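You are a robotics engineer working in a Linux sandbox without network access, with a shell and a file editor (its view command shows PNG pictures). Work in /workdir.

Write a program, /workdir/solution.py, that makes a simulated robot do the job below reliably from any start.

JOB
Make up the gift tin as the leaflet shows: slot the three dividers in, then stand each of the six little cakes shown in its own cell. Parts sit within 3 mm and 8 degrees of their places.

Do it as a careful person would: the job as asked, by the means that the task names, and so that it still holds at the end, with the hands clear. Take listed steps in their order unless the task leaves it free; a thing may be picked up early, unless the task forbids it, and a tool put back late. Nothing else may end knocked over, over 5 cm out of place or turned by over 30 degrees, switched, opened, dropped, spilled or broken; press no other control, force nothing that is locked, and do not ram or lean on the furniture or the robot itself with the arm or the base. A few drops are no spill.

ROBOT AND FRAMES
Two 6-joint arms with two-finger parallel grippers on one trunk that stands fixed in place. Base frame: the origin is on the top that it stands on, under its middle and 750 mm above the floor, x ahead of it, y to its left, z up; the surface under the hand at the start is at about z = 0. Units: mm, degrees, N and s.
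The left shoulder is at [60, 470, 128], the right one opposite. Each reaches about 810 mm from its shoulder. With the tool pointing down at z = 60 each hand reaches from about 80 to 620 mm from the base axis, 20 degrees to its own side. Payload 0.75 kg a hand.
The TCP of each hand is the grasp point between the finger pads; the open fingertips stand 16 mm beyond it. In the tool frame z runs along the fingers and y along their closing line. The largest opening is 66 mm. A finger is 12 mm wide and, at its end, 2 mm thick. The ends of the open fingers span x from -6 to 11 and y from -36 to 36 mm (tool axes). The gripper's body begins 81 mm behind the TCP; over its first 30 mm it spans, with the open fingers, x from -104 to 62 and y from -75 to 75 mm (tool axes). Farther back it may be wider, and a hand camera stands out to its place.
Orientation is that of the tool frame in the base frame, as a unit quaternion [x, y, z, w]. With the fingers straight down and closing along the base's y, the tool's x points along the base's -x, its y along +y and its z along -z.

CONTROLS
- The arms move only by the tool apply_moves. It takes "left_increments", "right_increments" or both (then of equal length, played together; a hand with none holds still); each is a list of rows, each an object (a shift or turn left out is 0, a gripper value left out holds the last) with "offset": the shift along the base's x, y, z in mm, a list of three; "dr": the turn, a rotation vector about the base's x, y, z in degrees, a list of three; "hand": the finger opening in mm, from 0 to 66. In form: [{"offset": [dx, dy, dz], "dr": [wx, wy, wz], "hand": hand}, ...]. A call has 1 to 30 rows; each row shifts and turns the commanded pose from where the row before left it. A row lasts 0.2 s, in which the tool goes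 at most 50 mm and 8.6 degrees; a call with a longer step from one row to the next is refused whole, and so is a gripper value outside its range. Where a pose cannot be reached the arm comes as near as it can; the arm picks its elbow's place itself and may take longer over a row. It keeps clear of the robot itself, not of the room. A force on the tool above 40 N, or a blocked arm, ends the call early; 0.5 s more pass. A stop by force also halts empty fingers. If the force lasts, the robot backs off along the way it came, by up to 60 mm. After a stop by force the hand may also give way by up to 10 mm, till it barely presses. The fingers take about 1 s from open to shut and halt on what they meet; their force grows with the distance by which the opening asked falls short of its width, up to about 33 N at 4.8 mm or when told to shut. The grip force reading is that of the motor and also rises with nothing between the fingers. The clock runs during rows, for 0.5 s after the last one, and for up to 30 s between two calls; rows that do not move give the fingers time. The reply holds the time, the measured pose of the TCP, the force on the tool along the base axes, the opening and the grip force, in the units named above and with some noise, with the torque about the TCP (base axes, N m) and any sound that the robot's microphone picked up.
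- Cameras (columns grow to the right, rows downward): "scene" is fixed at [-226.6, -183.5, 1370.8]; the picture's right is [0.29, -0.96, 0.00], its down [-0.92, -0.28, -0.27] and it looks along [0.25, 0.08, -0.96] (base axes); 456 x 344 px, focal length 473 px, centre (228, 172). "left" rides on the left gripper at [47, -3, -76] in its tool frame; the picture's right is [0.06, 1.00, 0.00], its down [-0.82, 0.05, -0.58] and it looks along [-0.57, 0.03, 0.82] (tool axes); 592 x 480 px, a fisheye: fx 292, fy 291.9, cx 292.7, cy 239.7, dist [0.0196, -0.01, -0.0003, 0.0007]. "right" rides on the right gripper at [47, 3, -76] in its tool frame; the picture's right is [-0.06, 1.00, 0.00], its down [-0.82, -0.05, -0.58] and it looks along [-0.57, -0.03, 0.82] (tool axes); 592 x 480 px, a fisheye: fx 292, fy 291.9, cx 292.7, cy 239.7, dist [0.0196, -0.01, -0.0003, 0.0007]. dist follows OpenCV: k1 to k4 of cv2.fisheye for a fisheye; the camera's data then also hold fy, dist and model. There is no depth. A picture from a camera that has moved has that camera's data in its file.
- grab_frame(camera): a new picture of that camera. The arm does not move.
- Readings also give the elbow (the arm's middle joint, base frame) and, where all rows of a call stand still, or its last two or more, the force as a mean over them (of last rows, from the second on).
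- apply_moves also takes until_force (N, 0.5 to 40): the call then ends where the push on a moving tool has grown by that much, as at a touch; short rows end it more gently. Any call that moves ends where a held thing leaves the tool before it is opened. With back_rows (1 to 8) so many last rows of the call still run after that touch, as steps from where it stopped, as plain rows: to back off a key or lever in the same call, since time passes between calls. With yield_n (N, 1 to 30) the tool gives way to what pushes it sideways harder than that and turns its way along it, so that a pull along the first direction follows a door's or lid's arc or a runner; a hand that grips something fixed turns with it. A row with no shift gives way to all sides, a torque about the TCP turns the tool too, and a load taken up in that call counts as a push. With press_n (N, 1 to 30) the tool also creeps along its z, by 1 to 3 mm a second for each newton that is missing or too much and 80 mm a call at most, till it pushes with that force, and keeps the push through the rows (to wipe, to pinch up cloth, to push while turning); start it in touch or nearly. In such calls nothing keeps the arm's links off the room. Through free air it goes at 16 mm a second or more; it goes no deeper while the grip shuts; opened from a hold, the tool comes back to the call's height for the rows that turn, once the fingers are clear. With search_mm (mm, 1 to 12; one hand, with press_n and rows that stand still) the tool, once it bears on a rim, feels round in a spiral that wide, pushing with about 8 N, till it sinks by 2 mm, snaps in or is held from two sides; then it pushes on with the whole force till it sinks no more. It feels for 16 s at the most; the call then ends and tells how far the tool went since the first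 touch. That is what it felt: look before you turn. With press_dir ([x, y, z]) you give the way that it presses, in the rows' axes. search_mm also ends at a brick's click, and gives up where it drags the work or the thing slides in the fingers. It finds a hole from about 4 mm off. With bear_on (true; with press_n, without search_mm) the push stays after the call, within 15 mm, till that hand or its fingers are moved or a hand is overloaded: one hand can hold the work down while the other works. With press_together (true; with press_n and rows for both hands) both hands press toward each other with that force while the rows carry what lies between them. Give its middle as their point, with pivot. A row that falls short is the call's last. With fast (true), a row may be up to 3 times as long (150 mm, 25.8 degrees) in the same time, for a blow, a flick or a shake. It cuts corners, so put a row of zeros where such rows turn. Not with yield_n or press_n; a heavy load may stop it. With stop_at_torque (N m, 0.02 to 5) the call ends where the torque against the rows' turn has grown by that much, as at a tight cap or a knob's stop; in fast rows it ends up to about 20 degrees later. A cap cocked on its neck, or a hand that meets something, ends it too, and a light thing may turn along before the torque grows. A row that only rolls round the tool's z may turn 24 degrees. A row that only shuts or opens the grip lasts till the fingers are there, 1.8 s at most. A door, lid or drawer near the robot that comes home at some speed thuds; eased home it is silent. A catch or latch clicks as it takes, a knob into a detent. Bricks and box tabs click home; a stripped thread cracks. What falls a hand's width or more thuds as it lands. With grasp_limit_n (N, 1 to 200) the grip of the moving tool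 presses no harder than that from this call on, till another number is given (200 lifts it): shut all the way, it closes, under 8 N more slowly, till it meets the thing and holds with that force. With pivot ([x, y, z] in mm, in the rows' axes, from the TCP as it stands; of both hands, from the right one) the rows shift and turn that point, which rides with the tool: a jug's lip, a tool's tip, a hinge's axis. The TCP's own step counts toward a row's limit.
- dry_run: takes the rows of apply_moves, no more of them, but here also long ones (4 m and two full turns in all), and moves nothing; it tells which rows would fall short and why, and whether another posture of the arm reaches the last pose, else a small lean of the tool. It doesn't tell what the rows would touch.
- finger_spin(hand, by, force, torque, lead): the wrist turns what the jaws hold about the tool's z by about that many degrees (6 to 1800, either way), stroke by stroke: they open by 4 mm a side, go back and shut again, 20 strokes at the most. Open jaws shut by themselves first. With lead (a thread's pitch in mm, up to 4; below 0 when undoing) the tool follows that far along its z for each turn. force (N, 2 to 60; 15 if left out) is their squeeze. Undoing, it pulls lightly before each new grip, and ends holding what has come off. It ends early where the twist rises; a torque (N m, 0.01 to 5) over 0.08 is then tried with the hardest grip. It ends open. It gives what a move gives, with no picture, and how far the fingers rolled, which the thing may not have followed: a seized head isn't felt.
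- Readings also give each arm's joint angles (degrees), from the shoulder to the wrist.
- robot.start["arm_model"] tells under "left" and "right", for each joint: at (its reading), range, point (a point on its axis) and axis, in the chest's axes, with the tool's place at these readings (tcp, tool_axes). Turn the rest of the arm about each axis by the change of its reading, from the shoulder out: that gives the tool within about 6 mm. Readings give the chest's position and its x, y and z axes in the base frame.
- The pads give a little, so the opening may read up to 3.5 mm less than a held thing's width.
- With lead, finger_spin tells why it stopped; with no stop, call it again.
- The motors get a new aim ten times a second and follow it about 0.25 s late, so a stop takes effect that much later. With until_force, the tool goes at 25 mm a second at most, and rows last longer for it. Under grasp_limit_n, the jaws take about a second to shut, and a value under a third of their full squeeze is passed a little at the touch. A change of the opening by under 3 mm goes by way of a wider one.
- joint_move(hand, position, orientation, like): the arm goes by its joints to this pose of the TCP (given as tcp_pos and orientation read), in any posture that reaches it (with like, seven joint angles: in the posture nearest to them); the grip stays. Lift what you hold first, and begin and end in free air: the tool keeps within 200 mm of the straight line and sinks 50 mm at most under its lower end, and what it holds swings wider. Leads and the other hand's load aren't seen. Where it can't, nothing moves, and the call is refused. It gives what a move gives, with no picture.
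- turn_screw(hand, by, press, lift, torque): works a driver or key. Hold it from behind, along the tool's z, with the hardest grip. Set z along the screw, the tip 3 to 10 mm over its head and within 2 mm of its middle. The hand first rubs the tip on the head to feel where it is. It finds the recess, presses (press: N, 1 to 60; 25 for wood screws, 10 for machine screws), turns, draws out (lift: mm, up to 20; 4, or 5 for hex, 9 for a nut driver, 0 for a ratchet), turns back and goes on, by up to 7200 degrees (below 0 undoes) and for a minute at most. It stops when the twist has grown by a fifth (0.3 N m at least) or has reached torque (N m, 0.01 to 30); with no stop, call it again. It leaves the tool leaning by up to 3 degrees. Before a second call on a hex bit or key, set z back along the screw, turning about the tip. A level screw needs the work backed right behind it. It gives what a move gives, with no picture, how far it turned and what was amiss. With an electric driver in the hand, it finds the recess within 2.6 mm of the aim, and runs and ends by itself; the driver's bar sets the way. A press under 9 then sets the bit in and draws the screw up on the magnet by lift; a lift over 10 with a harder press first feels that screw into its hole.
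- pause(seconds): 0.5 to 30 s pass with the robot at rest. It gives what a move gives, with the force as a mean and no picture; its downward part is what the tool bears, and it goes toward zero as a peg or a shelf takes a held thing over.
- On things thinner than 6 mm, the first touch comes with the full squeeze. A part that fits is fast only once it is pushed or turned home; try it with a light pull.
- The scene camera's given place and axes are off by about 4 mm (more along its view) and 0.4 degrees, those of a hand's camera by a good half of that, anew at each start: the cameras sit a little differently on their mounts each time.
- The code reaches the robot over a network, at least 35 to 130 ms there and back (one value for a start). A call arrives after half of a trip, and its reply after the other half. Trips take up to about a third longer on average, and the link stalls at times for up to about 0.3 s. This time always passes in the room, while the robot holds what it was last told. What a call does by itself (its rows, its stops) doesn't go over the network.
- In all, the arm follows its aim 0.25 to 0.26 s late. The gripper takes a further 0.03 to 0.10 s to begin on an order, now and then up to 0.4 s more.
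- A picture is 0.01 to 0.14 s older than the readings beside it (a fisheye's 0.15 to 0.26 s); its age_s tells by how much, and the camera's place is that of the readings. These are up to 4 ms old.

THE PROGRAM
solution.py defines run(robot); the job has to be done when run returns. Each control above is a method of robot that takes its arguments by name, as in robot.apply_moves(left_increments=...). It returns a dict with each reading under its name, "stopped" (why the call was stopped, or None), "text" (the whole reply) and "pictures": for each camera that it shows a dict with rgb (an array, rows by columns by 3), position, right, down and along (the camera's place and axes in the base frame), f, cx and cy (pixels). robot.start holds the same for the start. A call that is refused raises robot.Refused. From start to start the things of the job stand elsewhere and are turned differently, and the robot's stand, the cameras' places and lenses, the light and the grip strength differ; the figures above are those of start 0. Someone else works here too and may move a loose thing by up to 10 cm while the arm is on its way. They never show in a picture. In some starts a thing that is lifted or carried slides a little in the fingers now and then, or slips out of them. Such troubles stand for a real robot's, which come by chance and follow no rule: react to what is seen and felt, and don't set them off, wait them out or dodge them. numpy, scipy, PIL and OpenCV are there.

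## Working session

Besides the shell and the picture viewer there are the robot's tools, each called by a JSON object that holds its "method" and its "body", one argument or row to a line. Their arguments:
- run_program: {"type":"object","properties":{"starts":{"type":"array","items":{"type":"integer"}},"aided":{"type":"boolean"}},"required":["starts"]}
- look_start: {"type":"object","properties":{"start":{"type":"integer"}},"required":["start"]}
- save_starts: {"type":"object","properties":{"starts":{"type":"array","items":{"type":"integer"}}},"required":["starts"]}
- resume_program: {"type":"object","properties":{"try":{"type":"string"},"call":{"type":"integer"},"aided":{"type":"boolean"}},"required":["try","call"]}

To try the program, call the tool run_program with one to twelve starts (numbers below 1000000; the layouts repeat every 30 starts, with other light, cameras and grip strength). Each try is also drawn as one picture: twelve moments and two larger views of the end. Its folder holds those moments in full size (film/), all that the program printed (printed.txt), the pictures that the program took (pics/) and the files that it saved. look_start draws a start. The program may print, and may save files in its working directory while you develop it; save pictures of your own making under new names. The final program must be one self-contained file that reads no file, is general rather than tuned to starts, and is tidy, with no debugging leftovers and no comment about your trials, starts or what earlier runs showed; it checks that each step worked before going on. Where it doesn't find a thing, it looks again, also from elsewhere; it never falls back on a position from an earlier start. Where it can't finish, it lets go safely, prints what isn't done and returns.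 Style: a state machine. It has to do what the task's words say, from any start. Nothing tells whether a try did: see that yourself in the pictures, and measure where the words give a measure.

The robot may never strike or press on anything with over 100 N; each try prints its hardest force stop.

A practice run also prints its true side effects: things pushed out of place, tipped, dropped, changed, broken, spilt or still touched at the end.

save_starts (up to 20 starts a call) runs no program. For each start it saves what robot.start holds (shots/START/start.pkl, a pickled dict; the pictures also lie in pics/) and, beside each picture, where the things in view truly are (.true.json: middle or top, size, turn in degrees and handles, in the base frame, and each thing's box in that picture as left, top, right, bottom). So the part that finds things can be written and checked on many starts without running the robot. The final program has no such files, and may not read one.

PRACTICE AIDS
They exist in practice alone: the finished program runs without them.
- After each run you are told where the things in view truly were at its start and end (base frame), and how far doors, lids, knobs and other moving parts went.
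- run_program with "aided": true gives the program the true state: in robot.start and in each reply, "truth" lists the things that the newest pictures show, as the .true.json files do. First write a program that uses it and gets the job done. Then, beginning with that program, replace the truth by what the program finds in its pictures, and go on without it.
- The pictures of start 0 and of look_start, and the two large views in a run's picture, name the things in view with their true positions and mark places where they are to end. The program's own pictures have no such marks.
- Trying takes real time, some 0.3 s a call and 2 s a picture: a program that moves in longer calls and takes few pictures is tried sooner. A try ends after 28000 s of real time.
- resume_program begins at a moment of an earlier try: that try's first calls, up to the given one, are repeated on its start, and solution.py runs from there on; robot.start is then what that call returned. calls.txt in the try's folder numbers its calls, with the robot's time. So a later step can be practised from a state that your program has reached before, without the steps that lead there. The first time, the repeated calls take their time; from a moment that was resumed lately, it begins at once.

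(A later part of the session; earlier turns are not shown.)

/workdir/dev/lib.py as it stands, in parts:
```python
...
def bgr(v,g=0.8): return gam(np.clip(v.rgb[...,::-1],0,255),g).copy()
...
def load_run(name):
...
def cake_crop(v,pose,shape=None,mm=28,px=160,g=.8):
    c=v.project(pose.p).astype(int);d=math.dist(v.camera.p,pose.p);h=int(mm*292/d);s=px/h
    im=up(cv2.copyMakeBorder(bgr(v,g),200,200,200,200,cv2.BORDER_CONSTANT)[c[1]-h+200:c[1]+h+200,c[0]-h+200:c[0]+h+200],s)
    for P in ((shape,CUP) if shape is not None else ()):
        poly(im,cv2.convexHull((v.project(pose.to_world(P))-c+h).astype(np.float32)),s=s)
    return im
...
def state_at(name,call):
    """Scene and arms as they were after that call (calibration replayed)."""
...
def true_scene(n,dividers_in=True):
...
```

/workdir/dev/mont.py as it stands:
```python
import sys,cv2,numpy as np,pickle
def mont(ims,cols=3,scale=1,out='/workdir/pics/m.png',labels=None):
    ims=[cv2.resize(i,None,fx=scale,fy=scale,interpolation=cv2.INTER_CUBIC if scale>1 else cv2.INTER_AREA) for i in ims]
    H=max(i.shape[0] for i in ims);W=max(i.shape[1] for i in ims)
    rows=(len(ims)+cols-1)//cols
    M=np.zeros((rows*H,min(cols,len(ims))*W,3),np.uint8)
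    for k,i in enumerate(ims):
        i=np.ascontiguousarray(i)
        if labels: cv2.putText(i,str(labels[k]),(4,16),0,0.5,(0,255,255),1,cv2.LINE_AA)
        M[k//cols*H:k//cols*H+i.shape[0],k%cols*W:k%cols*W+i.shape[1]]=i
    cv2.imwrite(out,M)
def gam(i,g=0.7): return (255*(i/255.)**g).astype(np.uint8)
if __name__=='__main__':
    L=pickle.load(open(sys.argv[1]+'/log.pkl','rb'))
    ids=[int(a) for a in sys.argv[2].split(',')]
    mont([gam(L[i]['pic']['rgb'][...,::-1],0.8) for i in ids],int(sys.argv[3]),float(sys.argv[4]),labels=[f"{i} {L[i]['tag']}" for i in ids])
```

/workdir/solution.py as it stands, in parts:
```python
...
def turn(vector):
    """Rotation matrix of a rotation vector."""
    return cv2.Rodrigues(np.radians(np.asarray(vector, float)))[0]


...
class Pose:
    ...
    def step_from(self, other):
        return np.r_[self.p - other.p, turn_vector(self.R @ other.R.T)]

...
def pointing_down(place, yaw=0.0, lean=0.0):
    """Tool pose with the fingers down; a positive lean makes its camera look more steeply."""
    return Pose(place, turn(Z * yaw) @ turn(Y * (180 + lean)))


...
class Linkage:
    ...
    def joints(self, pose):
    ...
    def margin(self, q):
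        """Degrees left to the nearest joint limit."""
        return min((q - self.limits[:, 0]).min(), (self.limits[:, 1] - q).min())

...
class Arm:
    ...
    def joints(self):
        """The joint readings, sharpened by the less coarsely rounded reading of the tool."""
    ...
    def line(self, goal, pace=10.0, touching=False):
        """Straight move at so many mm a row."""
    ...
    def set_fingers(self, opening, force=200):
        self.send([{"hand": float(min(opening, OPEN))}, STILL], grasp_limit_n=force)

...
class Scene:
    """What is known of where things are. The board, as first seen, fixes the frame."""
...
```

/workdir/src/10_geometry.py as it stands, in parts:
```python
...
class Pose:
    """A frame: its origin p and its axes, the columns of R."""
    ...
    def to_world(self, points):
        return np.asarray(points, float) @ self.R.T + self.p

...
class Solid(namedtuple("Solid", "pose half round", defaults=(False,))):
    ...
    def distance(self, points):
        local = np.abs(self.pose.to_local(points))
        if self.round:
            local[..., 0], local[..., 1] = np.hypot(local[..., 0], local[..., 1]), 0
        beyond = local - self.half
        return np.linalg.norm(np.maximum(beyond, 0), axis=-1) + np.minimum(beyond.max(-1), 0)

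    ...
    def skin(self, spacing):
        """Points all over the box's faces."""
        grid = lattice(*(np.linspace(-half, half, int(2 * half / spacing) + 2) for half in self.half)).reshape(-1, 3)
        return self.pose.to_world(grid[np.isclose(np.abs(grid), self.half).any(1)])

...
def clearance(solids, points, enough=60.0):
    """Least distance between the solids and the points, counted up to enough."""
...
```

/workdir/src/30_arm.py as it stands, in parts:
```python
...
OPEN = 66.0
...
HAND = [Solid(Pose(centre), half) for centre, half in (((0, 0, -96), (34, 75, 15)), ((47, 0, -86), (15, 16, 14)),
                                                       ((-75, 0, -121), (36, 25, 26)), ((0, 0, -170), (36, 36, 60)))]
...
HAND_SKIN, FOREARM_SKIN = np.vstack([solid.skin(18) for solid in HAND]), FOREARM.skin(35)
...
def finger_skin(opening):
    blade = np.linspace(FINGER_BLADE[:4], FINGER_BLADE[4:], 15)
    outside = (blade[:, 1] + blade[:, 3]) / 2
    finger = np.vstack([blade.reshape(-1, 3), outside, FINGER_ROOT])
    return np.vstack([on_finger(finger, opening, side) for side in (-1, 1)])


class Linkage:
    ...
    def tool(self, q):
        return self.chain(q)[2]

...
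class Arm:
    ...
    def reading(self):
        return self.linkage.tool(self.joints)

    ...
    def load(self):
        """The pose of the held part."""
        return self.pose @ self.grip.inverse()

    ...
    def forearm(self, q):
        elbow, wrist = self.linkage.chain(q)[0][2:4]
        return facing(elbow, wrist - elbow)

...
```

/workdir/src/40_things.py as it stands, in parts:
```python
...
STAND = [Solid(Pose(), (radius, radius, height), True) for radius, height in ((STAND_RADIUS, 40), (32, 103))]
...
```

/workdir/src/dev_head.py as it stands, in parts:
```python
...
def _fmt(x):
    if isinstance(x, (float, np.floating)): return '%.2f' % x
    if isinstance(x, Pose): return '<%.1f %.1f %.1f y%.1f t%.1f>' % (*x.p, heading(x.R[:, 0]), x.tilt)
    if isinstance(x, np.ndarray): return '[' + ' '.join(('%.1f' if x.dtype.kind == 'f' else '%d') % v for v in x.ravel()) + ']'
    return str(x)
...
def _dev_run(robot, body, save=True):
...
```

{"method": "run_program", "body": {
  "starts": [1,3,14,22,24,25,26,27,28,29],
  "aided": true
}}

```text
start 1: the program ran to its end; ended at 667 s after 267 calls; force stops 0; side effects: none; picture: runs/033_start1/film.png
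truly, at the start (base frame, mm): long divider middle [190.0, 170.0, 21.0], turned -180.0 degrees; short divider middle [190.0, 220.0, 21.0], turned -180.0 degrees; short divider middle [190.0, 270.0, 21.0], turned -180.0 degrees; pink fondant cake middle [204.0, -203.0, 24.0], turned -56.0 degrees; chocolate truffle middle [63.0, -169.0, 25.0], turned -105.0 degrees; green macaron middle [262.0, -206.0, 23.0], turned 81.0 degrees; lemon fondant cake middle [262.0, -272.0, 24.0], turned 90.0 degrees; raspberry dome middle [84.0, -67.0, 24.0], turned -94.0 degrees; coconut ball middle [190.0, -272.0, 25.0], turned 99.0 degrees; gift tin leaflet middle [453.0, 59.0, 133.0], turned -92.0 degrees; gift tin middle [190.0, 5.0, 22.0], turned -90.0 degrees; apricot dome middle [262.0, -140.0, 24.0], turned 72.0 degrees; blue pastry board middle [190.0, 5.0, 9.0], turned -90.0 degrees; purple macaron middle [118.0, -140.0, 23.0], turned 90.0 degrees
truly, at the end (base frame, mm): long divider middle [191.0, 4.0, 25.0], turned 90.0 degrees; short divider middle [191.0, 33.0, 25.0], turned 180.0 degrees; short divider middle [191.0, -26.0, 25.0], turned 180.0 degrees; pink fondant cake middle [221.0, 62.0, 28.0], turned -89.0 degrees; chocolate truffle middle [171.0, -69.0, 28.0], turned 144.0 degrees; green macaron middle [262.0, -206.0, 23.0], turned 81.0 degrees; lemon fondant cake middle [262.0, -272.0, 24.0], turned 90.0 degrees; raspberry dome middle [84.0, -67.0, 24.0], turned -94.0 degrees; coconut ball middle [190.0, -272.0, 25.0], turned 99.0 degrees; apricot dome middle [262.0, -140.0, 24.0], turned 72.0 degrees; purple macaron middle [118.0, -140.0, 23.0], turned 90.0 degrees; gift tin leaflet middle [453.0, 59.0, 133.0], turned -92.0 degrees
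truly, parts that move: light switch rocker turns from -7 (shut) to 7 (open) degrees: 7 at the start, 7 to 7 on the way, 7 at the end
carry: right arm: stopped in row 9 (right hand): the held thing left the tool; the commanded pose is now the measured one
find: the chocolate truffle is nowhere to be seen
find: the chocolate truffle is nowhere to be seen
Not done: chocolate truffle, green macaron, lemon fondant, raspberry dome, coconut ball

start 3: the program ran to its end; ended at 988 s after 405 calls; force stops 0; side effects: none; picture: runs/033_start3/film.png
truly, at the start (base frame, mm): long divider middle [190.0, 170.0, 21.0], turned -180.0 degrees; short divider middle [190.0, 220.0, 21.0], turned -180.0 degrees; short divider middle [190.0, 270.0, 21.0], turned -180.0 degrees; pink fondant cake middle [118.0, -272.0, 24.0], turned 108.0 degrees; chocolate truffle middle [89.0, -211.0, 25.0], turned -179.0 degrees; green macaron middle [199.0, -204.0, 23.0], turned -114.0 degrees; lemon fondant cake middle [262.0, -272.0, 24.0], turned 90.0 degrees; raspberry dome middle [-60.0, -75.0, 16.0], turned 60.0 degrees; coconut ball middle [24.0, -83.0, 16.0], turned 94.0 degrees; gift tin leaflet middle [454.0, 96.0, 133.0], turned -95.0 degrees; apricot dome middle [262.0, -140.0, 24.0], turned 72.0 degrees; gift tin middle [190.0, 5.0, 22.0], turned -90.0 degrees; blue pastry board middle [190.0, 5.0, 9.0], turned -90.0 degrees; purple macaron middle [118.0, -140.0, 23.0], turned 90.0 degrees
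truly, at the end (base frame, mm): long divider middle [191.0, 1.0, 25.0], turned 90.0 degrees; short divider middle [190.0, 31.0, 25.0], turned -180.0 degrees; short divider middle [190.0, -28.0, 25.0], turned -180.0 degrees; pink fondant cake middle [220.0, 60.0, 28.0], turned 91.0 degrees; chocolate truffle middle [220.0, 2.0, 29.0], turned 46.0 degrees; green macaron middle [220.0, -57.0, 27.0], turned 141.0 degrees; lemon fondant cake middle [159.0, 60.0, 28.0], turned 91.0 degrees; raspberry dome middle [160.0, 1.0, 28.0], turned 90.0 degrees; coconut ball middle [161.0, -57.0, 29.0], turned -34.0 degrees; apricot dome middle [262.0, -140.0, 24.0], turned 72.0 degrees; purple macaron middle [118.0, -140.0, 23.0], turned 90.0 degrees; gift tin leaflet middle [454.0, 96.0, 133.0], turned -95.0 degrees
truly, parts that move: light switch rocker turns from -7 (shut) to 7 (open) degrees: 7 at the start, 7 to 7 on the way, 7 at the end
The gift tin is made up.

start 14: the program ran to its end; ended at 449 s after 201 calls; force stops 0; side effects: petit pink is still touched; picture: runs/033_start14/film.png
truly, at the start (base frame, mm): long divider middle [190.0, 170.0, 21.0], turned -180.0 degrees; short divider middle [190.0, 220.0, 21.0], turned -180.0 degrees; short divider middle [190.0, 270.0, 21.0], turned -180.0 degrees; pink fondant cake middle [25.0, -68.0, 16.0], turned -131.0 degrees; chocolate truffle middle [65.0, -195.0, 25.0], turned 177.0 degrees; green macaron middle [286.0, -32.0, 23.0], turned -105.0 degrees; lemon fondant cake middle [262.0, -272.0, 24.0], turned 90.0 degrees; raspberry dome middle [199.0, -188.0, 24.0], turned 128.0 degrees; coconut ball middle [190.0, -272.0, 25.0], turned 99.0 degrees; gift tin leaflet middle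 [467.0, 67.0, 133.0], turned -91.0 degrees; gift tin middle [190.0, 5.0, 22.0], turned -90.0 degrees; blue pastry board middle [190.0, 5.0, 9.0], turned -90.0 degrees; apricot dome middle [262.0, -140.0, 24.0], turned 72.0 degrees; purple macaron middle [118.0, -140.0, 23.0], turned 90.0 degrees
truly, at the end (base frame, mm): long divider middle [190.0, 3.0, 25.0], turned 90.0 degrees; short divider middle [190.0, 33.0, 25.0], turned 180.0 degrees; short divider middle [190.0, -26.0, 25.0], turned 180.0 degrees; pink fondant cake middle [22.0, -65.0, 16.0], turned -174.0 degrees; chocolate truffle middle [65.0, -195.0, 25.0], turned 177.0 degrees; green macaron middle [286.0, -32.0, 23.0], turned -105.0 degrees; lemon fondant cake middle [262.0, -272.0, 24.0], turned 90.0 degrees; raspberry dome middle [199.0, -188.0, 24.0], turned 127.0 degrees; coconut ball middle [190.0, -272.0, 25.0], turned 99.0 degrees; gift tin middle [190.0, 4.0, 22.0], turned -90.0 degrees; blue pastry board middle [190.0, 5.0, 9.0], turned -90.0 degrees; apricot dome middle [262.0, -140.0, 24.0], turned 72.0 degrees; gift tin leaflet middle [467.0, 67.0, 133.0], turned -91.0 degrees
truly, parts that move: light switch rocker turns from -7 (shut) to 7 (open) degrees: 7 at the start, 7 to 7 on the way, 7 at the end
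carry: right arm: it can go no farther
carry: right arm: it can go no farther
carry: right arm: it can go no farther
carry: right arm: it can go no farther
carry: right arm: it can go no farther
carry: right arm: it can go no farther
carry: right arm: it can go no farther
carry: right arm: it can go no farther
carry: right arm: it can go no farther
carry: right arm: it can go no farther
carry: right arm: it can go no farther
carry: right arm: it can go no farther
carry: right arm: it can go no farther
carry: right arm: it can go no farther
give_up: right arm: it can go no farther
finish: right arm: it can go no farther
Not done: pink fondant, chocolate truffle, green macaron, lemon fondant, raspberry dome, coconut ball

start 22: the program ran to its end; ended at 1026 s after 471 calls; force stops 0; side effects: none; picture: runs/033_start22/film.png
truly, at the start (base frame, mm): long divider middle [240.0, 70.0, 21.0], turned -180.0 degrees; short divider middle [240.0, 120.0, 21.0], turned -180.0 degrees; short divider middle [240.0, 170.0, 21.0], turned -180.0 degrees; pink fondant cake middle [168.0, -372.0, 24.0], turned 108.0 degrees; chocolate truffle middle [231.0, -283.0, 25.0], turned 96.0 degrees; green macaron middle [312.0, -306.0, 23.0], turned 81.0 degrees; lemon fondant cake middle [97.0, -184.0, 20.0], turned 115.0 degrees; raspberry dome middle [95.0, -273.0, 20.0], turned 156.0 degrees; coconut ball middle [342.0, -146.0, 25.0], turned 144.0 degrees; gift tin leaflet middle [509.0, -55.0, 133.0], turned -92.0 degrees; gift tin middle [240.0, -95.0, 22.0], turned -90.0 degrees; apricot dome middle [312.0, -240.0, 24.0], turned 72.0 degrees; blue pastry board middle [240.0, -95.0, 9.0], turned -90.0 degrees; purple macaron middle [168.0,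 -240.0, 23.0], turned 90.0 degrees
truly, at the end (base frame, mm): long divider middle [241.0, -98.0, 25.0], turned 90.0 degrees; short divider middle [241.0, -127.0, 25.0], turned -180.0 degrees; short divider middle [241.0, -68.0, 25.0], turned -179.0 degrees; pink fondant cake middle [270.0, -39.0, 28.0], turned -88.0 degrees; chocolate truffle middle [271.0, -96.0, 29.0], turned 11.0 degrees; green macaron middle [271.0, -157.0, 27.0], turned -8.0 degrees; lemon fondant cake middle [210.0, -38.0, 28.0], turned 91.0 degrees; raspberry dome middle [211.0, -97.0, 28.0], turned -154.0 degrees; coconut ball middle [212.0, -156.0, 29.0], turned 69.0 degrees; apricot dome middle [312.0, -240.0, 24.0], turned 72.0 degrees; purple macaron middle [168.0, -240.0, 23.0], turned 90.0 degrees; gift tin middle [241.0, -97.0, 22.0], turned -90.0 degrees; blue pastry board middle [240.0, -95.0, 9.0], turned -90.0 degrees; gift tin leaflet middle [509.0, -55.0, 133.0], turned -92.0 degrees
truly, parts that move: light switch rocker turns from -7 (shut) to 7 (open) degrees: 7 at the start, 7 to 7 on the way, 7 at the end
slot_in: the long divider could not be lined up
The gift tin is made up.

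start 24: the program ran to its end; ended at 1137 s after 495 calls; force stops 0; side effects: none; picture: runs/033_start24/film.png
truly, at the start (base frame, mm): long divider middle [290.0, 170.0, 21.0], turned -180.0 degrees; short divider middle [290.0, 220.0, 21.0], turned -180.0 degrees; short divider middle [290.0, 270.0, 21.0], turned -180.0 degrees; pink fondant cake middle [218.0, -272.0, 24.0], turned 108.0 degrees; chocolate truffle middle [165.0, -99.0, 25.0], turned -113.0 degrees; green macaron middle [303.0, -128.0, 23.0], turned 179.0 degrees; lemon fondant cake middle [126.0, -192.0, 16.0], turned 9.0 degrees; raspberry dome middle [379.0, -198.0, 24.0], turned 147.0 degrees; coconut ball middle [290.0, -272.0, 25.0], turned 99.0 degrees; apricot dome middle [362.0, -140.0, 24.0], turned 72.0 degrees; purple macaron middle [218.0, -140.0, 23.0], turned 90.0 degrees; gift tin middle [290.0, 5.0, 22.0], turned -90.0 degrees; blue pastry board middle [290.0, 5.0, 9.0], turned -90.0 degrees; gift tin leaflet middle [553.0, 30.0, 133.0], turned -92.0 degrees
truly, at the end (base frame, mm): long divider middle [293.0, 3.0, 25.0], turned 90.0 degrees; short divider middle [293.0, -26.0, 25.0], turned -180.0 degrees; short divider middle [292.0, 33.0, 25.0], turned -180.0 degrees; pink fondant cake middle [322.0, 63.0, 28.0], turned 91.0 degrees; chocolate truffle middle [323.0, 3.0, 29.0], turned 126.0 degrees; green macaron middle [324.0, -57.0, 27.0], turned 141.0 degrees; lemon fondant cake middle [264.0, 62.0, 28.0], turned 91.0 degrees; raspberry dome middle [263.0, 4.0, 28.0], turned 41.0 degrees; coconut ball middle [264.0, -55.0, 29.0], turned 12.0 degrees; purple macaron middle [218.0, -140.0, 23.0], turned 90.0 degrees; apricot dome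 middle [362.0, -140.0, 24.0], turned 72.0 degrees
pick: the green macaron is no longer where it was
The gift tin is made up.

start 25: the program ran to its end; ended at 909 s after 402 calls; force stops 0; side effects: none; picture: runs/033_start25/film.png
truly, at the start (base frame, mm): long divider middle [340.0, 120.0, 21.0], turned -180.0 degrees; short divider middle [340.0, 170.0, 21.0], turned -180.0 degrees; short divider middle [340.0, 220.0, 21.0], turned -180.0 degrees; pink fondant cake middle [268.0, -322.0, 24.0], turned 108.0 degrees; chocolate truffle middle [340.0, -190.0, 25.0], turned 81.0 degrees; green macaron middle [427.0, -246.0, 23.0], turned 166.0 degrees; lemon fondant cake middle [248.0, -118.0, 24.0], turned 92.0 degrees; raspberry dome middle [194.0, -214.0, 16.0], turned 149.0 degrees; coconut ball middle [119.0, -29.0, 17.0], turned 92.0 degrees; purple macaron middle [268.0, -190.0, 23.0], turned 90.0 degrees; apricot dome middle [412.0, -190.0, 24.0], turned 72.0 degrees; gift tin middle [340.0, -45.0, 22.0], turned -90.0 degrees; blue pastry board middle [340.0, -45.0, 9.0], turned -90.0 degrees; gift tin leaflet middle [607.0, 17.0, 133.0], turned -95.0 degrees
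truly, at the end (base frame, mm): long divider middle [343.0, -50.0, 25.0], turned 90.0 degrees; short divider middle [343.0, -79.0, 25.0], turned 0.0 degrees; short divider middle [343.0, -20.0, 25.0], turned 180.0 degrees; pink fondant cake middle [373.0, 8.0, 28.0], turned -90.0 degrees; chocolate truffle middle [372.0, -50.0, 29.0], turned -11.0 degrees; green macaron middle [372.0, -108.0, 27.0], turned 60.0 degrees; lemon fondant cake middle [313.0, 8.0, 28.0], turned 93.0 degrees; raspberry dome middle [313.0, -49.0, 28.0], turned 104.0 degrees; coconut ball middle [313.0, -108.0, 29.0], turned -28.0 degrees; purple macaron middle [268.0, -190.0, 23.0], turned 90.0 degrees; apricot dome middle [412.0, -190.0, 24.0], turned 72.0 degrees; gift tin middle [343.0, -49.0, 22.0], turned -90.0 degrees; blue pastry board middle [340.0, -45.0, 9.0], turned -90.0 degrees
truly, parts that move: light switch rocker turns from -7 (shut) to 7 (open) degrees: 7 at the start, 7 to 7 on the way, 7 at the end
set_down: right arm: stopped in row 5 (right hand): the held thing left the tool; the commanded pose is now the measured one
pick: the chocolate truffle is no longer where it was
The gift tin is made up.

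start 26: the program ran to its end; ended at 873 s after 395 calls; force stops 0; side effects: none; picture: runs/033_start26/film.png
truly, at the start (base frame, mm): long divider middle [340.0, 120.0, 21.0], turned -180.0 degrees; short divider middle [340.0, 170.0, 21.0], turned -180.0 degrees; short divider middle [340.0, 220.0, 21.0], turned -180.0 degrees; pink fondant cake middle [268.0, -322.0, 24.0], turned 108.0 degrees; chocolate truffle middle [351.0, -193.0, 25.0], turned 48.0 degrees; green macaron middle [382.0, -251.0, 23.0], turned -6.0 degrees; lemon fondant cake middle [439.0, -103.0, 24.0], turned 173.0 degrees; raspberry dome middle [226.0, -253.0, 24.0], turned 134.0 degrees; coconut ball middle [177.0, -158.0, 16.0], turned 85.0 degrees; purple macaron middle [268.0, -190.0, 23.0], turned 90.0 degrees; gift tin middle [340.0, -45.0, 22.0], turned -90.0 degrees; apricot dome middle [412.0, -190.0, 24.0], turned 72.0 degrees; blue pastry board middle [340.0, -45.0, 9.0], turned -90.0 degrees; gift tin leaflet middle [594.0, 10.0, 133.0], turned -91.0 degrees
truly, at the end (base frame, mm): long divider middle [341.0, -44.0, 25.0], turned 90.0 degrees; short divider middle [340.0, -74.0, 25.0], turned 0.0 degrees; short divider middle [341.0, -15.0, 25.0], turned 180.0 degrees; pink fondant cake middle [371.0, 13.0, 28.0], turned -88.0 degrees; chocolate truffle middle [370.0, -44.0, 29.0], turned -35.0 degrees; green macaron middle [370.0, -103.0, 27.0], turned -80.0 degrees; lemon fondant cake middle [311.0, 13.0, 28.0], turned 90.0 degrees; raspberry dome middle [311.0, -46.0, 28.0], turned 164.0 degrees; coconut ball middle [311.0, -104.0, 29.0], turned 51.0 degrees; purple macaron middle [268.0, -190.0, 23.0], turned 90.0 degrees; apricot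 dome middle [412.0, -190.0, 24.0], turned 72.0 degrees; gift tin middle [341.0, -44.0, 22.0], turned -90.0 degrees; blue pastry board middle [340.0, -45.0, 9.0], turned -90.0 degrees
truly, parts that move: light switch rocker turns from -7 (shut) to 7 (open) degrees: 7 at the start, 7 to 7 on the way, 7 at the end
slot_in: the left hand does not come down
The gift tin is made up.

start 27: the program ran to its end; ended at 1007 s after 446 calls; force stops 0; side effects: none; picture: runs/033_start27/film.png
truly, at the start (base frame, mm): long divider middle [240.0, 120.0, 21.0], turned -180.0 degrees; short divider middle [240.0, 170.0, 21.0], turned -180.0 degrees; short divider middle [240.0, 220.0, 21.0], turned -180.0 degrees; pink fondant cake middle [319.0, -248.0, 24.0], turned 40.0 degrees; chocolate truffle middle [240.0, -190.0, 25.0], turned 81.0 degrees; green macaron middle [74.0, -51.0, 15.0], turned -85.0 degrees; lemon fondant cake middle [312.0, -322.0, 24.0], turned 90.0 degrees; raspberry dome middle [95.0, -249.0, 19.0], turned -143.0 degrees; coconut ball middle [260.0, -249.0, 25.0], turned 96.0 degrees; gift tin leaflet middle [504.0, -42.0, 133.0], turned -90.0 degrees; gift tin middle [240.0, -45.0, 22.0], turned -90.0 degrees; blue pastry board middle [240.0, -45.0, 9.0], turned -90.0 degrees; apricot dome middle [312.0, -190.0, 24.0], turned 72.0 degrees; purple macaron middle [168.0, -190.0, 23.0], turned 90.0 degrees
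truly, at the end (base frame, mm): long divider middle [241.0, -46.0, 25.0], turned 90.0 degrees; short divider middle [241.0, -76.0, 25.0], turned 0.0 degrees; short divider middle [241.0, -17.0, 25.0], turned -180.0 degrees; pink fondant cake middle [269.0, 12.0, 28.0], turned 91.0 degrees; chocolate truffle middle [270.0, -46.0, 29.0], turned 56.0 degrees; green macaron middle [271.0, -106.0, 27.0], turned -56.0 degrees; lemon fondant cake middle [211.0, 13.0, 28.0], turned 90.0 degrees; raspberry dome middle [211.0, -47.0, 28.0], turned 59.0 degrees; coconut ball middle [212.0, -105.0, 29.0], turned 46.0 degrees; apricot dome middle [312.0, -190.0, 24.0], turned 72.0 degrees; purple macaron middle [168.0, -190.0, 23.0], turned 90.0 degrees; gift tin middle [241.0, -47.0, 22.0], turned -90.0 degrees; blue pastry board middle [240.0, -45.0, 9.0], turned -90.0 degrees
truly, parts that move: light switch rocker turns from -7 (shut) to 7 (open) degrees: 7 at the start, 7 to 7 on the way, 7 at the end
carry: right arm: stopped in row 8 (right hand): the held thing left the tool; the commanded pose is now the measured one
The gift tin is made up.

start 28: the program ran to its end; ended at 885 s after 395 calls; force stops 0; side effects: none; picture: runs/033_start28/film.png
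truly, at the start (base frame, mm): long divider middle [340.0, 120.0, 21.0], turned -180.0 degrees; short divider middle [340.0, 170.0, 21.0], turned -180.0 degrees; short divider middle [340.0, 220.0, 21.0], turned -180.0 degrees; pink fondant cake middle [196.0, -210.0, 19.0], turned -150.0 degrees; chocolate truffle middle [120.0, -43.0, 17.0], turned -73.0 degrees; green macaron middle [328.0, -254.0, 23.0], turned 4.0 degrees; lemon fondant cake middle [412.0, -322.0, 24.0], turned 90.0 degrees; raspberry dome middle [392.0, -245.0, 24.0], turned -5.0 degrees; coconut ball middle [344.0, -188.0, 25.0], turned 93.0 degrees; purple macaron middle [268.0, -190.0, 23.0], turned 90.0 degrees; gift tin middle [340.0, -45.0, 22.0], turned -90.0 degrees; apricot dome middle [412.0, -190.0, 24.0], turned 72.0 degrees; blue pastry board middle [340.0, -45.0, 9.0], turned -90.0 degrees; gift tin leaflet middle [599.0, -45.0, 133.0], turned -93.0 degrees
truly, at the end (base frame, mm): long divider middle [341.0, -47.0, 25.0], turned 90.0 degrees; short divider middle [341.0, -76.0, 25.0], turned 0.0 degrees; short divider middle [342.0, -17.0, 25.0], turned 180.0 degrees; pink fondant cake middle [372.0, 11.0, 28.0], turned -87.0 degrees; chocolate truffle middle [371.0, -46.0, 29.0], turned 153.0 degrees; green macaron middle [370.0, -106.0, 27.0], turned -87.0 degrees; lemon fondant cake middle [312.0, 13.0, 28.0], turned 91.0 degrees; raspberry dome middle [312.0, -47.0, 28.0], turned 55.0 degrees; coconut ball middle [312.0, -106.0, 29.0], turned 94.0 degrees; purple macaron middle [268.0, -190.0, 23.0], turned 90.0 degrees; apricot dome middle [412.0, -190.0, 24.0], turned 72.0 degrees; gift tin middle [341.0, -47.0, 22.0], turned -90.0 degrees; blue pastry board middle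 [340.0, -45.0, 9.0], turned -90.0 degrees
truly, parts that move: light switch rocker turns from -7 (shut) to 7 (open) degrees: 7 at the start, 7 to 7 on the way, 7 at the end
The gift tin is made up.

start 29: the program ran to its end; ended at 960 s after 420 calls; force stops 0; side effects: none; picture: runs/033_start29/film.png
truly, at the start (base frame, mm): long divider middle [340.0, 120.0, 21.0], turned -180.0 degrees; short divider middle [340.0, 170.0, 21.0], turned -180.0 degrees; short divider middle [340.0, 220.0, 21.0], turned -180.0 degrees; pink fondant cake middle [153.0, -69.0, 16.0], turned 30.0 degrees; chocolate truffle middle [128.0, -160.0, 17.0], turned -170.0 degrees; green macaron middle [440.0, -87.0, 23.0], turned 41.0 degrees; lemon fondant cake middle [412.0, -322.0, 24.0], turned 90.0 degrees; raspberry dome middle [249.0, -238.0, 24.0], turned -84.0 degrees; coconut ball middle [323.0, -257.0, 25.0], turned 16.0 degrees; apricot dome middle [412.0, -190.0, 24.0], turned 72.0 degrees; purple macaron middle [268.0, -190.0, 23.0], turned 90.0 degrees; gift tin middle [340.0, -45.0, 22.0], turned -90.0 degrees; blue pastry board middle [340.0, -45.0, 9.0], turned -90.0 degrees; gift tin leaflet middle [614.0, 41.0, 133.0], turned -88.0 degrees
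truly, at the end (base frame, mm): long divider middle [344.0, -43.0, 25.0], turned 91.0 degrees; short divider middle [344.0, -73.0, 25.0], turned 1.0 degrees; short divider middle [343.0, -14.0, 25.0], turned -179.0 degrees; pink fondant cake middle [371.0, 16.0, 28.0], turned 88.0 degrees; chocolate truffle middle [373.0, -42.0, 29.0], turned 72.0 degrees; green macaron middle [372.0, -102.0, 27.0], turned -18.0 degrees; lemon fondant cake middle [313.0, 14.0, 28.0], turned 91.0 degrees; raspberry dome middle [312.0, -45.0, 28.0], turned -173.0 degrees; coconut ball middle [315.0, -102.0, 29.0], turned -78.0 degrees; purple macaron middle [268.0, -190.0, 23.0], turned 90.0 degrees; apricot dome middle [412.0, -190.0, 24.0], turned 72.0 degrees; gift tin middle [343.0, -43.0, 22.0], turned -89.0 degrees; blue pastry board middle [340.0, -45.0, 9.0], turned -90.0 degrees
pick: the pink fondant is no longer where it was
The gift tin is made up.
```

```bash
cd /workdir/dev && python report.py 033 | grep -v "no farther" | cut -c1-140; grep -n "locate choc\|TRUE choc\|  cake choc" ../runs/033_start1/trace.txt | tail -32 | head -14 | cut -c1-170; echo; grep -B12 -A6 -m1 "no farther" ../runs/033_start14/trace.txt | cut -c1-420; grep PLAN ../runs/033_start14/trace.txt | tail -1
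```

```text
033_start1 picks 5 [267 p83] real 665.07 cpu 119.82 MB 157 tin +1 -1 +0° err 1.1 88.2/t154 156.6 349.8 105.1 218.9
     [201 p59] TROUBLE right arm: stopped in row 9 (right hand): the held thing left the tool; the commanded pose is now the measured one
     [235 p72] TROUBLE the chocolate truffle is nowhere to be seen
     [266 p83] TROUBLE the chocolate truffle is nowhere to be seen
033_start3 picks 11 [405 p108] real 998.39 cpu 201.39 MB 157 tin +0 -4 +0° err 0.5 1.1 1.1 1.5 0.5 1.1
033_start14 picks 4 [201 p51] real 419.13 cpu 74.27 MB 157 tin +0 -1 +0° err 235.4/t102 251.9 70.4 350.0 195.8 219.0
033_start22 picks 12 [471 p134] real 1063.07 cpu 209.70 MB 166 tin +1 -2 +0° err 1.1 1.1 1.1 1.5 0.5 0.5
     [71 p26] TROUBLE the long divider could not be lined up
033_start24 picks 13 [495 p124] real 1080.17 cpu 204.17 MB 162 tin +2 -1 +0° err 0.5 1.8 3.2 1.8 0.5 1.5
     [297 p75] TROUBLE the green macaron is no longer where it was
033_start25 picks 10 [402 p106] real 907.97 cpu 174.17 MB 157 tin +3 -4 +0° err 2.1 1.1 0.5 2.1 0.5 0.5
     [162 p48] TROUBLE right arm: stopped in row 5 (right hand): the held thing left the tool; the commanded pose is now the measured one
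     [210 p57] TROUBLE the chocolate truffle is no longer where it was
033_start26 picks 10 [395 p107] real 892.19 cpu 169.47 MB 157 tin +1 +1 +0° err 2.1 0.5 0.5 2.1 2.1 1.1
     [88 p29] TROUBLE the left hand does not come down
033_start27 picks 12 [446 p115] real 1031.55 cpu 203.25 MB 163 tin +1 -2 +0° err 1.5 1.1 0.5 1.1 0.5 1.1
     [373 p94] TROUBLE right arm: stopped in row 8 (right hand): the held thing left the tool; the commanded pose is now the measured one
033_start28 picks 10 [395 p102] real 878.24 cpu 161.63 MB 157 tin +1 -2 +0° err 1.8 1.1 0.5 1.1 0.5 0.5
033_start29 picks 11 [420 p114] real 952.40 cpu 179.25 MB 157 tin +3 +2 +1° err 0.7 0.7 1.6 1.6 2.1 0.7
     [159 p49] TROUBLE the pink fondant is no longer where it was
32:[21 p9]   cake chocolate truffle 3 0.955/0 0.907/5 0.869/52 0.830/69 0.792/71 0.721/80
33:[21 p9]  locate chocolate truffle None -> <61.3 -163.7 23.5 y0.0 t0.0> 1.36
358:[152 p49]   cake chocolate truffle 1 0.945/0 0.482/27 0.862/40 0.788/63 0.917/41 0.875/72
359:[152 p49]  locate chocolate truffle <61.3 -163.7 23.5 y0.0 t0.0> -> <61.0 -163.4 23.9 y0.0 t0.0> 1.35
436:[190 p57]   cake chocolate truffle 1 0.991/0
437:[190 p57]  locate chocolate truffle <61.0 -163.4 23.9 y0.0 t0.0> -> <61.2 -164.1 23.9 y-0.0 t0.0> 1.42
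442:[192 p58]   cake chocolate truffle 2 0.985/0
443:[192 p58]  locate chocolate truffle <61.2 -164.1 23.9 y-0.0 t0.0> -> <61.2 -164.2 23.8 y-0.0 t0.0> 1.41
477:[204 p60]    TRUE chocolate truffle [171 -69 28] 144 154
487:[208 p61]   cake chocolate truffle 1 0.030/0 0.000/101 -0.000/141 -0.000/134 -0.000/156 -0.000/132
488:[208 p61]  locate chocolate truffle <177.1 -18.5 25.0 y-23.9 t0.6> -> <180.8 -21.9 27.7 y0.0 t0.0> 0.04
553:[220 p66]   cake chocolate truffle 1 0.127/0 0.143/86 -0.182/138 0.000/136 0.128/150 0.217/157
554:[220 p66]  locate chocolate truffle None -> <170.9 -62.7 30.9 y123.4 t157.1> 0.31
684:[252 p78]   cake chocolate truffle 1 0.284/0 0.254/56 -0.209/103 0.072/131 0.530/147 0.310/116

[150 p50] STATE CHECK_FIT pink fondant
[150 p50] MISFIT pink fondant 234.76 <-194.8 -130.6 -11.3 y3.0 t93.9>
[150 p50] STATE CHOOSE_GRIP pink fondant
[150 p50]  choose pink fondant inf
[150 p50]  choose pink fondant 15.60
[150 p50] PLAN right <28.2 -71.5 27.0 y107.9 t165.0> 48 <91.1 -272.6 38.2 y41.1 t165.0> <91.2 -272.6 26.2 y-131.5 t100.9>
[150 p50] STATE PICK pink fondant
[156 p51] look r [-0.2 -0.0 -0.0 -0.1 0.1 0.6 0.0 -0.0 -0.2] [7 36] [21 37]
[156 p51]  track pink fondant <25.7 -65.9 16.7 y2.9 t93.9> [-0.7 -0.1 -0.0 0.0 0.0 0.0] 1.29
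[158 p51] GRIP 30.40 1.80 [0.9 0.2 0.5 0.0 -0.4 0.0]
[158 p51] STATE CARRY pink fondant
[159 p51] TEXT right hand out of reach, approached as far as the arm can: row 1 (row 1: the arm would meet the robot's body; short by 13.0 mm and 1.0 degrees)
[159 p51] TROUBLE right arm: it can go no farther
[159 p51] STATE RECOVER pink fondant
[161 p51] STATE CARRY pink fondant
[162 p51] TEXT right hand out of reach, approached as far as the arm can: row 1 (row 1: the arm would meet the robot's body; short by 15.0 mm and 1.0 degrees)
[162 p51] TROUBLE right arm: it can go no farther
[162 p51] STATE RECOVER pink fondant
[164 p51] STATE CARRY pink fondant
[150 p50] PLAN right <28.2 -71.5 27.0 y107.9 t165.0> 48 <91.1 -272.6 38.2 y41.1 t165.0> <91.2 -272.6 26.2 y-131.5 t100.9>
```

```bash
cd /workdir/dev && cat > v.py <<'E'
exec(open("/workdir/dev/lib.py").read())
ims=[]
calls,V=load_run('033_start1')
for k in (61,62,66,78):
    ims.append(cake_crop(V[k],Pose((170,-63,30)),None,mm=55,px=148))
calls,V=load_run('033_start14')
for i in range(155,166):
    c=calls[i]
    if c[0]=='apply_moves':
        r=c[2];print(i,len(c[1].get('right_increments',[])),np.round(np.sum([x.get('offset',[0,0,0]) for x in c[1].get('right_increments',[{}])],0),1),r['right_tcp_pos'],r['right_gripper_width'],r['right_joint angles'],r['text'].split('\n')[0][-100:])
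print([x for x in calls[159][1]['right_increments']][:2])
sc=state_at('033_start14',158);a=sc.arms[1]
print('stand',sc.stand.p,'reading',_fmt(a.reading),'true',_fmt(a.pose))
for s in STAND: print(s.distance(a.reading.to_world(finger_skin(OPEN))).min(),s.distance(a.reading.to_world(HAND_SKIN)).min(),s.distance(a.forearm(a.joints).to_world(FOREARM_SKIN)).min())
top=np.hstack([cv2.resize(i,(296,296)) for i in ims])
cv2.imwrite('/workdir/pics/m.png',np.vstack([top,np.hstack([bgr(V[50]),bgr(V[51])])]))
E
python v.py; ls ../runs/033_start14/film | tail -3; grep -h "robot's body" ../runs/0*/trace.txt | wc -l;  grep -l "robot's body" ../runs/0*/trace.txt
```

```text
155 4 [0.2 0.8 0.7] [21.9, -76.2, 59.3] 48.1 [93.0, 5.8, 0.0, 119.0, 8.2, 38.1, 165.7] time_s: 396.4
157 9 [ -2.3   8.6 -31.4] [19.1, -68.7, 27.5] 48.1 [93.4, 10.9, 0.0, 119.3, 8.9, 32.9, 165.1] time_s: 399.1
158 2 [0 0 0] [19.0, -68.3, 27.8] 30.4 [93.4, 10.9, 0.0, 119.3, 9.0, 32.8, 165.1] time_s: 401.6
159 10 [-1.9 -1.1 50.6] [19.1, -68.3, 27.9] 30.4 [93.4, 10.9, 0.0, 119.3, 9.0, 32.8, 165.1] time_s: 402.4
160 0 [0 0 0] [19.1, -68.2, 28.0] 30.4 [93.4, 10.8, 0.0, 119.3, 9.0, 32.8, 165.1] time_s: 403.6
161 3 [0 0 0] [19.1, -67.9, 28.2] 30.4 [93.4, 10.8, 0.0, 119.3, 9.0, 32.8, 165.1] time_s: 404.9
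162 10 [-1.4 -0.4 50. ] [19.1, -67.8, 28.3] 30.0 [93.4, 10.8, 0.0, 119.3, 9.0, 32.8, 165.1] time_s: 406.2
163 0 [0 0 0] [19.1, -67.7, 28.4] 30.0 [93.4, 10.8, 0.0, 119.2, 9.0, 32.8, 165.1] time_s: 407.5
164 3 [0 0 0] [19.1, -67.6, 28.5] 30.0 [93.4, 10.8, 0.0, 119.2, 9.0, 32.8, 165.1] time_s: 408.7
165 10 [-1.4 -0.5 49.6] [19.1, -67.6, 28.5] 30.0 [93.4, 10.8, 0.0, 119.2, 9.0, 32.8, 165.1] time_s: 409.5
[{'offset': [-0.7798309926325295, 2.9976186167796897, 13.446519369977068], 'dr': [0.946775584994044, 0.4429955611377399, -0.1185085050559631]}, {'offset': [-0.17454833374476308, -0.28518127834864515, 7.239648805017879], 'dr': [0.0006131977548854442, 0.04219796533324897, 0.04922813830966378]}]
stand [1.33 2.25 0.  ] reading <19.0 -68.3 27.8 y101.0 t162.1> true <26.6 -71.4 26.4 y107.8 t164.9>
15.014977960369166 67.27528609567881 158.89391551963632
30.86230055675668 12.500475775743213 122.98971569471898
18.144822357866826 51.43177807140805 150.61459267641297
41.869358222636514 12.811127149416443 78.48054703110206
09_305s.png
10_385s.png
11_449s.png
58
../runs/024_start14/trace.txt
../runs/024_start3/trace.txt
../runs/025_start0/trace.txt
../runs/027_start14/trace.txt
../runs/033_start14/trace.txt
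```

View /workdir/pics/m.png

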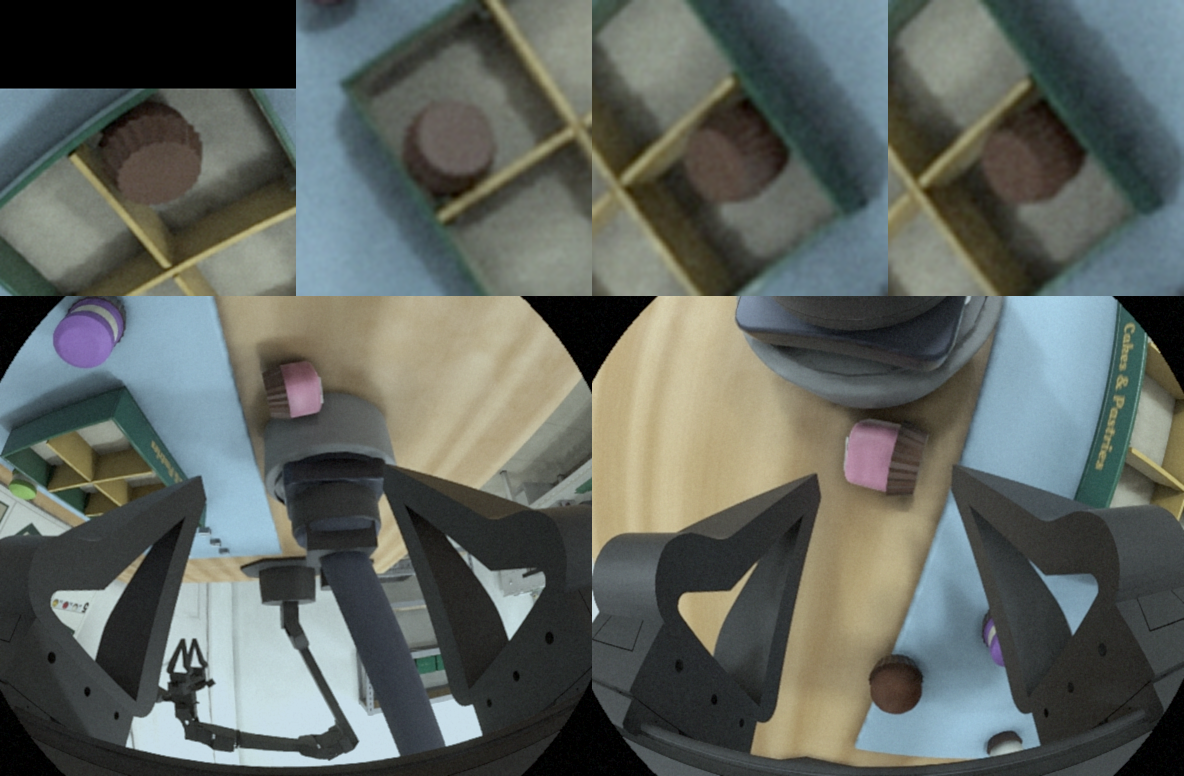

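```bash
cd /workdir && grep -l dry_run src/exp*.py dev/*.py; cat src/exp4.py | head -40; grep -h "robot's body" runs/02[457]*/trace.txt | cut -c1-230 | awk '!s[substr($0,14,140)]++' | head -8
```

```text
src/exp4.py
import re
def _exp(robot):
    scene=Scene(robot);rng=np.random.default_rng(int(robot.start['left_tcp_pos'][1]));out=[]
    for a in scene.arms: a.line(a.home,40)
    arm=scene.arms[1]
    for n in range(450):
        q0=arm.joints;cmd=arm.command
        while 1:
            a=rng.uniform(-150,10);d=turn(Z*a)[:,0];z=rng.uniform(20,160);yaw=rng.uniform(0,360);lean=rng.uniform(-50,30)
            far=pointing_down(d*40+unit(d-Y)*170+Z*z,yaw,lean);near=pointing_down(d*40+Z*z,yaw,lean)
            qs=[arm.linkage.joints(Pose(p,far.R)) for p in np.linspace(far.p,near.p,23)]
            pre=list(np.linspace(q0,qs[0],9)[1:-1])
            if min(map(arm.linkage.margin,qs))>0 and np.abs(np.diff(qs,axis=0)).max()<20 and min(Planner.room(arm,q,66,STAND) for q in pre+qs[:1])>40: break
        path=np.array(pre+qs);rows=[]
        for p in path:
            t=arm.linkage.tool(p);s=t.step_from(cmd);cmd=t;rows.append({'offset':s[:3].tolist(),'dr':s[3:].tolist()})
        try: r=robot._r.dry_run(**{arm.side+'_increments':rows})
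        except robot.Refused: continue
        out.append((arm.side,path,r['text']))
    _pickle.dump(out,open('dry.pkl','wb'))
    # what is the command after a shortfall
    def show(tag):
        q=arm.joints;trace(tag,arm.reading,arm.command,arm.linkage.joints(arm.command)-arm.linkage.droop(q)-q,arm.lag.state[:6])
    def tour():
        for p in ((150,-250,200),(300,-300,150),(250,-450,250),(150,-250,200)):
            arm.line(pointing_down(p,90),30);show('tour')
    tour()
    try: arm.line(pointing_down((-20,-60,200),90),10)
    except Trouble as e: trace('T',e)
    show('short');arm.readings.update(robot.pause(seconds=2));show('pause');tour();tour()
def run(robot): _dev_run(robot,_exp)
[155 p49] TEXT right hand out of reach, approached as far as the arm can: row 1 (row 1: the arm would meet the robot's body; short by 12.0 mm and 1.0 degrees)
[169 p53] TEXT right hand out of reach, approached as far as the arm can: row 24 (row 24: the arm would meet the robot's body; short by 5.0 mm and 0.0 degrees)
[170 p53] TEXT right hand out of reach, approached as far as the arm can: row 1 (row 1: the arm would meet the robot's body; short by 14.0 mm and 1.0 degrees)
[171 p53] TEXT right hand out of reach, approached as far as the arm can: row 1 (row 1: the arm would meet the robot's body; short by 7.0 mm and 1.0 degrees)
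[172 p53] TEXT right hand out of reach, approached as far as the arm can: row 1 (row 1: the arm would meet the robot's body; short by 4.0 mm and 1.0 degrees)
[173 p53] TEXT right hand out of reach, approached as far as the arm can: row 2 (row 2: the arm would meet the robot's body; short by 10.0 mm and 1.0 degrees)
[174 p53] TEXT right hand out of reach, approached as far as the arm can: row 2 (row 2: the arm would meet the robot's body; short by 5.0 mm and 1.0 degrees)
[175 p53] TEXT right hand out of reach, approached as far as the arm can: row 3 (row 3: the arm would meet the robot's body; short by 8.0 mm and 2.0 degrees)
```

```bash
cd /workdir/dev && ls ../runs/*/dry.pkl; grep -l dry.pkl *.py; cat > v.py <<'E'
exec(open("/workdir/dev/lib.py").read())
import re
sc=true_scene(0);a=sc.arms[1]
D=[]
for f in glob.glob('/workdir/runs/*/dry.pkl'): D+=pickle.load(open(f,'rb'))
print(len(D));print(D[0][2][:900]);
rows=[]
for side,path,text in D:
    bad=[int(m) for m in re.findall(r"row (\d+): the arm would meet the robot's body",text)]
    if not bad: continue
    k=min(bad)-1
    def feat(q):
        t=a.linkage.tool(q)
        return [clearance(STAND,t.to_world(finger_skin(OPEN)))]+[clearance(STAND,t.to_world(s.skin(9))) for s in HAND]
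    rows.append((feat(path[k-1]),feat(path[k])))
R=np.array(rows);print(len(R))
print('last ok, percentiles',np.percentile(R[:,0],[0,5,25,50],axis=0))
m=R[:,1,0]>8
print(m.sum());print(np.round(R[m][:,1][np.argsort(-R[m][:,1].min(1))][:25]))
E
python v.py
```

```text
../runs/025_start0/dry.pkl
../runs/026_start0/dry.pkl
t_dry.py
950
every row is in reach
530
last ok, percentiles [[-10.04 -20.59 -12.55 -12.51 -21.29]
 [ -4.58 -13.74  -5.05  -6.09  -1.84]
 [  0.7   -1.07  49.04  40.34  28.84]
 [  7.64  21.67  60.    60.    47.63]]
202
[[60. 60. 60. 60. 60.]
 [60. 60. 60. 60. 60.]
 [60. 60. 60. 60. 60.]
 [60. 60. 60. 60. 60.]
 [60. 60. 60. 60. 60.]
 [60. 60. 60. 60. 60.]
 [60. 60. 60. 60. 60.]
 [60. 60. 60. 60. 60.]
 [60. 60. 60. 60. 60.]
 [60. 60. 60. 60. 60.]
 [60. 60. 60. 60. 60.]
 [60. 60. 60. 60. 60.]
 [60. 60. 60. 60. 60.]
 [60. 60. 60. 60. 60.]
 [60. 60. 60. 60. 60.]
 [60. 60. 60. 60. 60.]
 [60. 60. 60. 60. 60.]
 [60. 60. 60. 60. 60.]
 [60. 60. 60. 60. 60.]
 [60. 60. 60. 60. 60.]
 [60. 60. 60. 60. 60.]
 [60. 60. 60. 60. 60.]
 [60. 60. 60. 60. 60.]
 [60. 60. 60. 60. 60.]
 [60. 60. 60. 60. 60.]]
```

```bash
cd /workdir && cat > src/exp5.py <<'E'
import re
def _exp(robot):
    scene=Scene(robot);out=[]
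    for a in scene.arms: a.line(a.home,40)
    arm=scene.arms[1]
    def dry(poses):
        cmd=arm.command;rows=[]
        pre=[arm.linkage.tool(q) for q in np.linspace(arm.joints,arm.linkage.joints(poses[0]),5)[1:-1]]
        for t in pre+poses:
            s=t.step_from(cmd);cmd=t;rows.append({'offset':s[:3].tolist(),'dr':s[3:].tolist()})
        text=robot._r.dry_run(right_increments=rows)['text']
        bad=[int(m)-4 for m in re.findall(r"row (\d+): the arm would meet the robot's body",text)]
        return (min(bad) if bad else None),text
    for opening in (66,30):
        arm.set_fingers(opening)
        rng=np.random.default_rng(1)
        for n in range(160):
            while 1:
                a=rng.uniform(-140,0);z=rng.uniform(22,75);yaw=rng.uniform(0,360);lean=rng.uniform(-55,35)
                if n<8: a,z,yaw,lean=-74.5,(22,28,34,41,48,55,62,75)[n],101,-18
                d=turn(Z*a)[:,0];P=lambda r:pointing_down(d*r+Z*z,yaw,lean)
                rs=np.linspace(175,45,27)
                if min(arm.linkage.margin(arm.linkage.joints(P(r))) for r in rs)>(0 if n>=8 else -20): break
            try:
                k,text=dry([P(r) for r in rs])
                if k is None or k<1: continue
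                rs=np.r_[175,np.linspace(rs[k]+6,rs[k]-1,15)]
                k,text=dry([P(r) for r in rs])
            except robot.Refused: continue
            if k: out.append((opening,n,a,z,yaw,lean,rs[k]))
    _pickle.dump(out,open('dry5.pkl','wb'))
def run(robot): _dev_run(robot,_exp)
E
cat src/[1-9]*.py src/dev_head.py src/exp5.py > solution.py; cat dev/t_dry.py | head -30
```

```text
exec(open('/workdir/dev/lib.py').read())
import re
sc=Scene(_FakeRobot())
def cases(f):
    for side,path,text in pickle.load(open(f,'rb')):
        m=re.search(r"\(row (\d+): ([^;]*); short by ([\d.]+) mm and ([\d.]+)",text)
        yield sc.arms[side=='right'],path,(m and int(m[1])-1),m and m[2],m and float(m[3])
if __name__=='__main__':
  bad=[];good=[]
  for arm,path,k,why,short in cases('/workdir/runs/025_start0/dry.pkl'):
    def feats(q):
        P,_,t=arm.linkage.chain(q);H=t.to_world(np.vstack([HAND_SKIN,finger_skin(66)]))
        up=Solid(facing(P[1],P[2]-P[1])@Pose(Z*132),(1,1,132),True)
        base=[s.carried_by(Pose(arm.linkage.shoulder*(1,1,0))) for s in ARM_BASE]
        return clearance([up],H,300),clearance(base[1:],H,300),clearance(base[:1],H,300)
    if k is None: good+=[feats(path[-1])]
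    elif 'body' in why: bad.append(feats(path[k-1]));good.append(feats(path[k-2]))
    else: print(why,_fmt(path[k]))
  bad,good=np.array(bad),np.array(good);print(len(bad),len(good))
  im=np.full((800,1600,3),255,np.uint8)
  for A,c in((good,(0,160,0)),(bad,(0,0,255))):
    draw(im,A[:,[0,1]]*5+(0,200),c,r=3);draw(im,A[:,[2,1]]*5+(1000,200),c,r=3)
  for v in range(0,1600,100): cv2.line(im,(v,0),(v,800),(200,200,200));cv2.line(im,(0,v),(1600,v),(200,200,200))
  cv2.imwrite('/workdir/pics/m.png',im)
```

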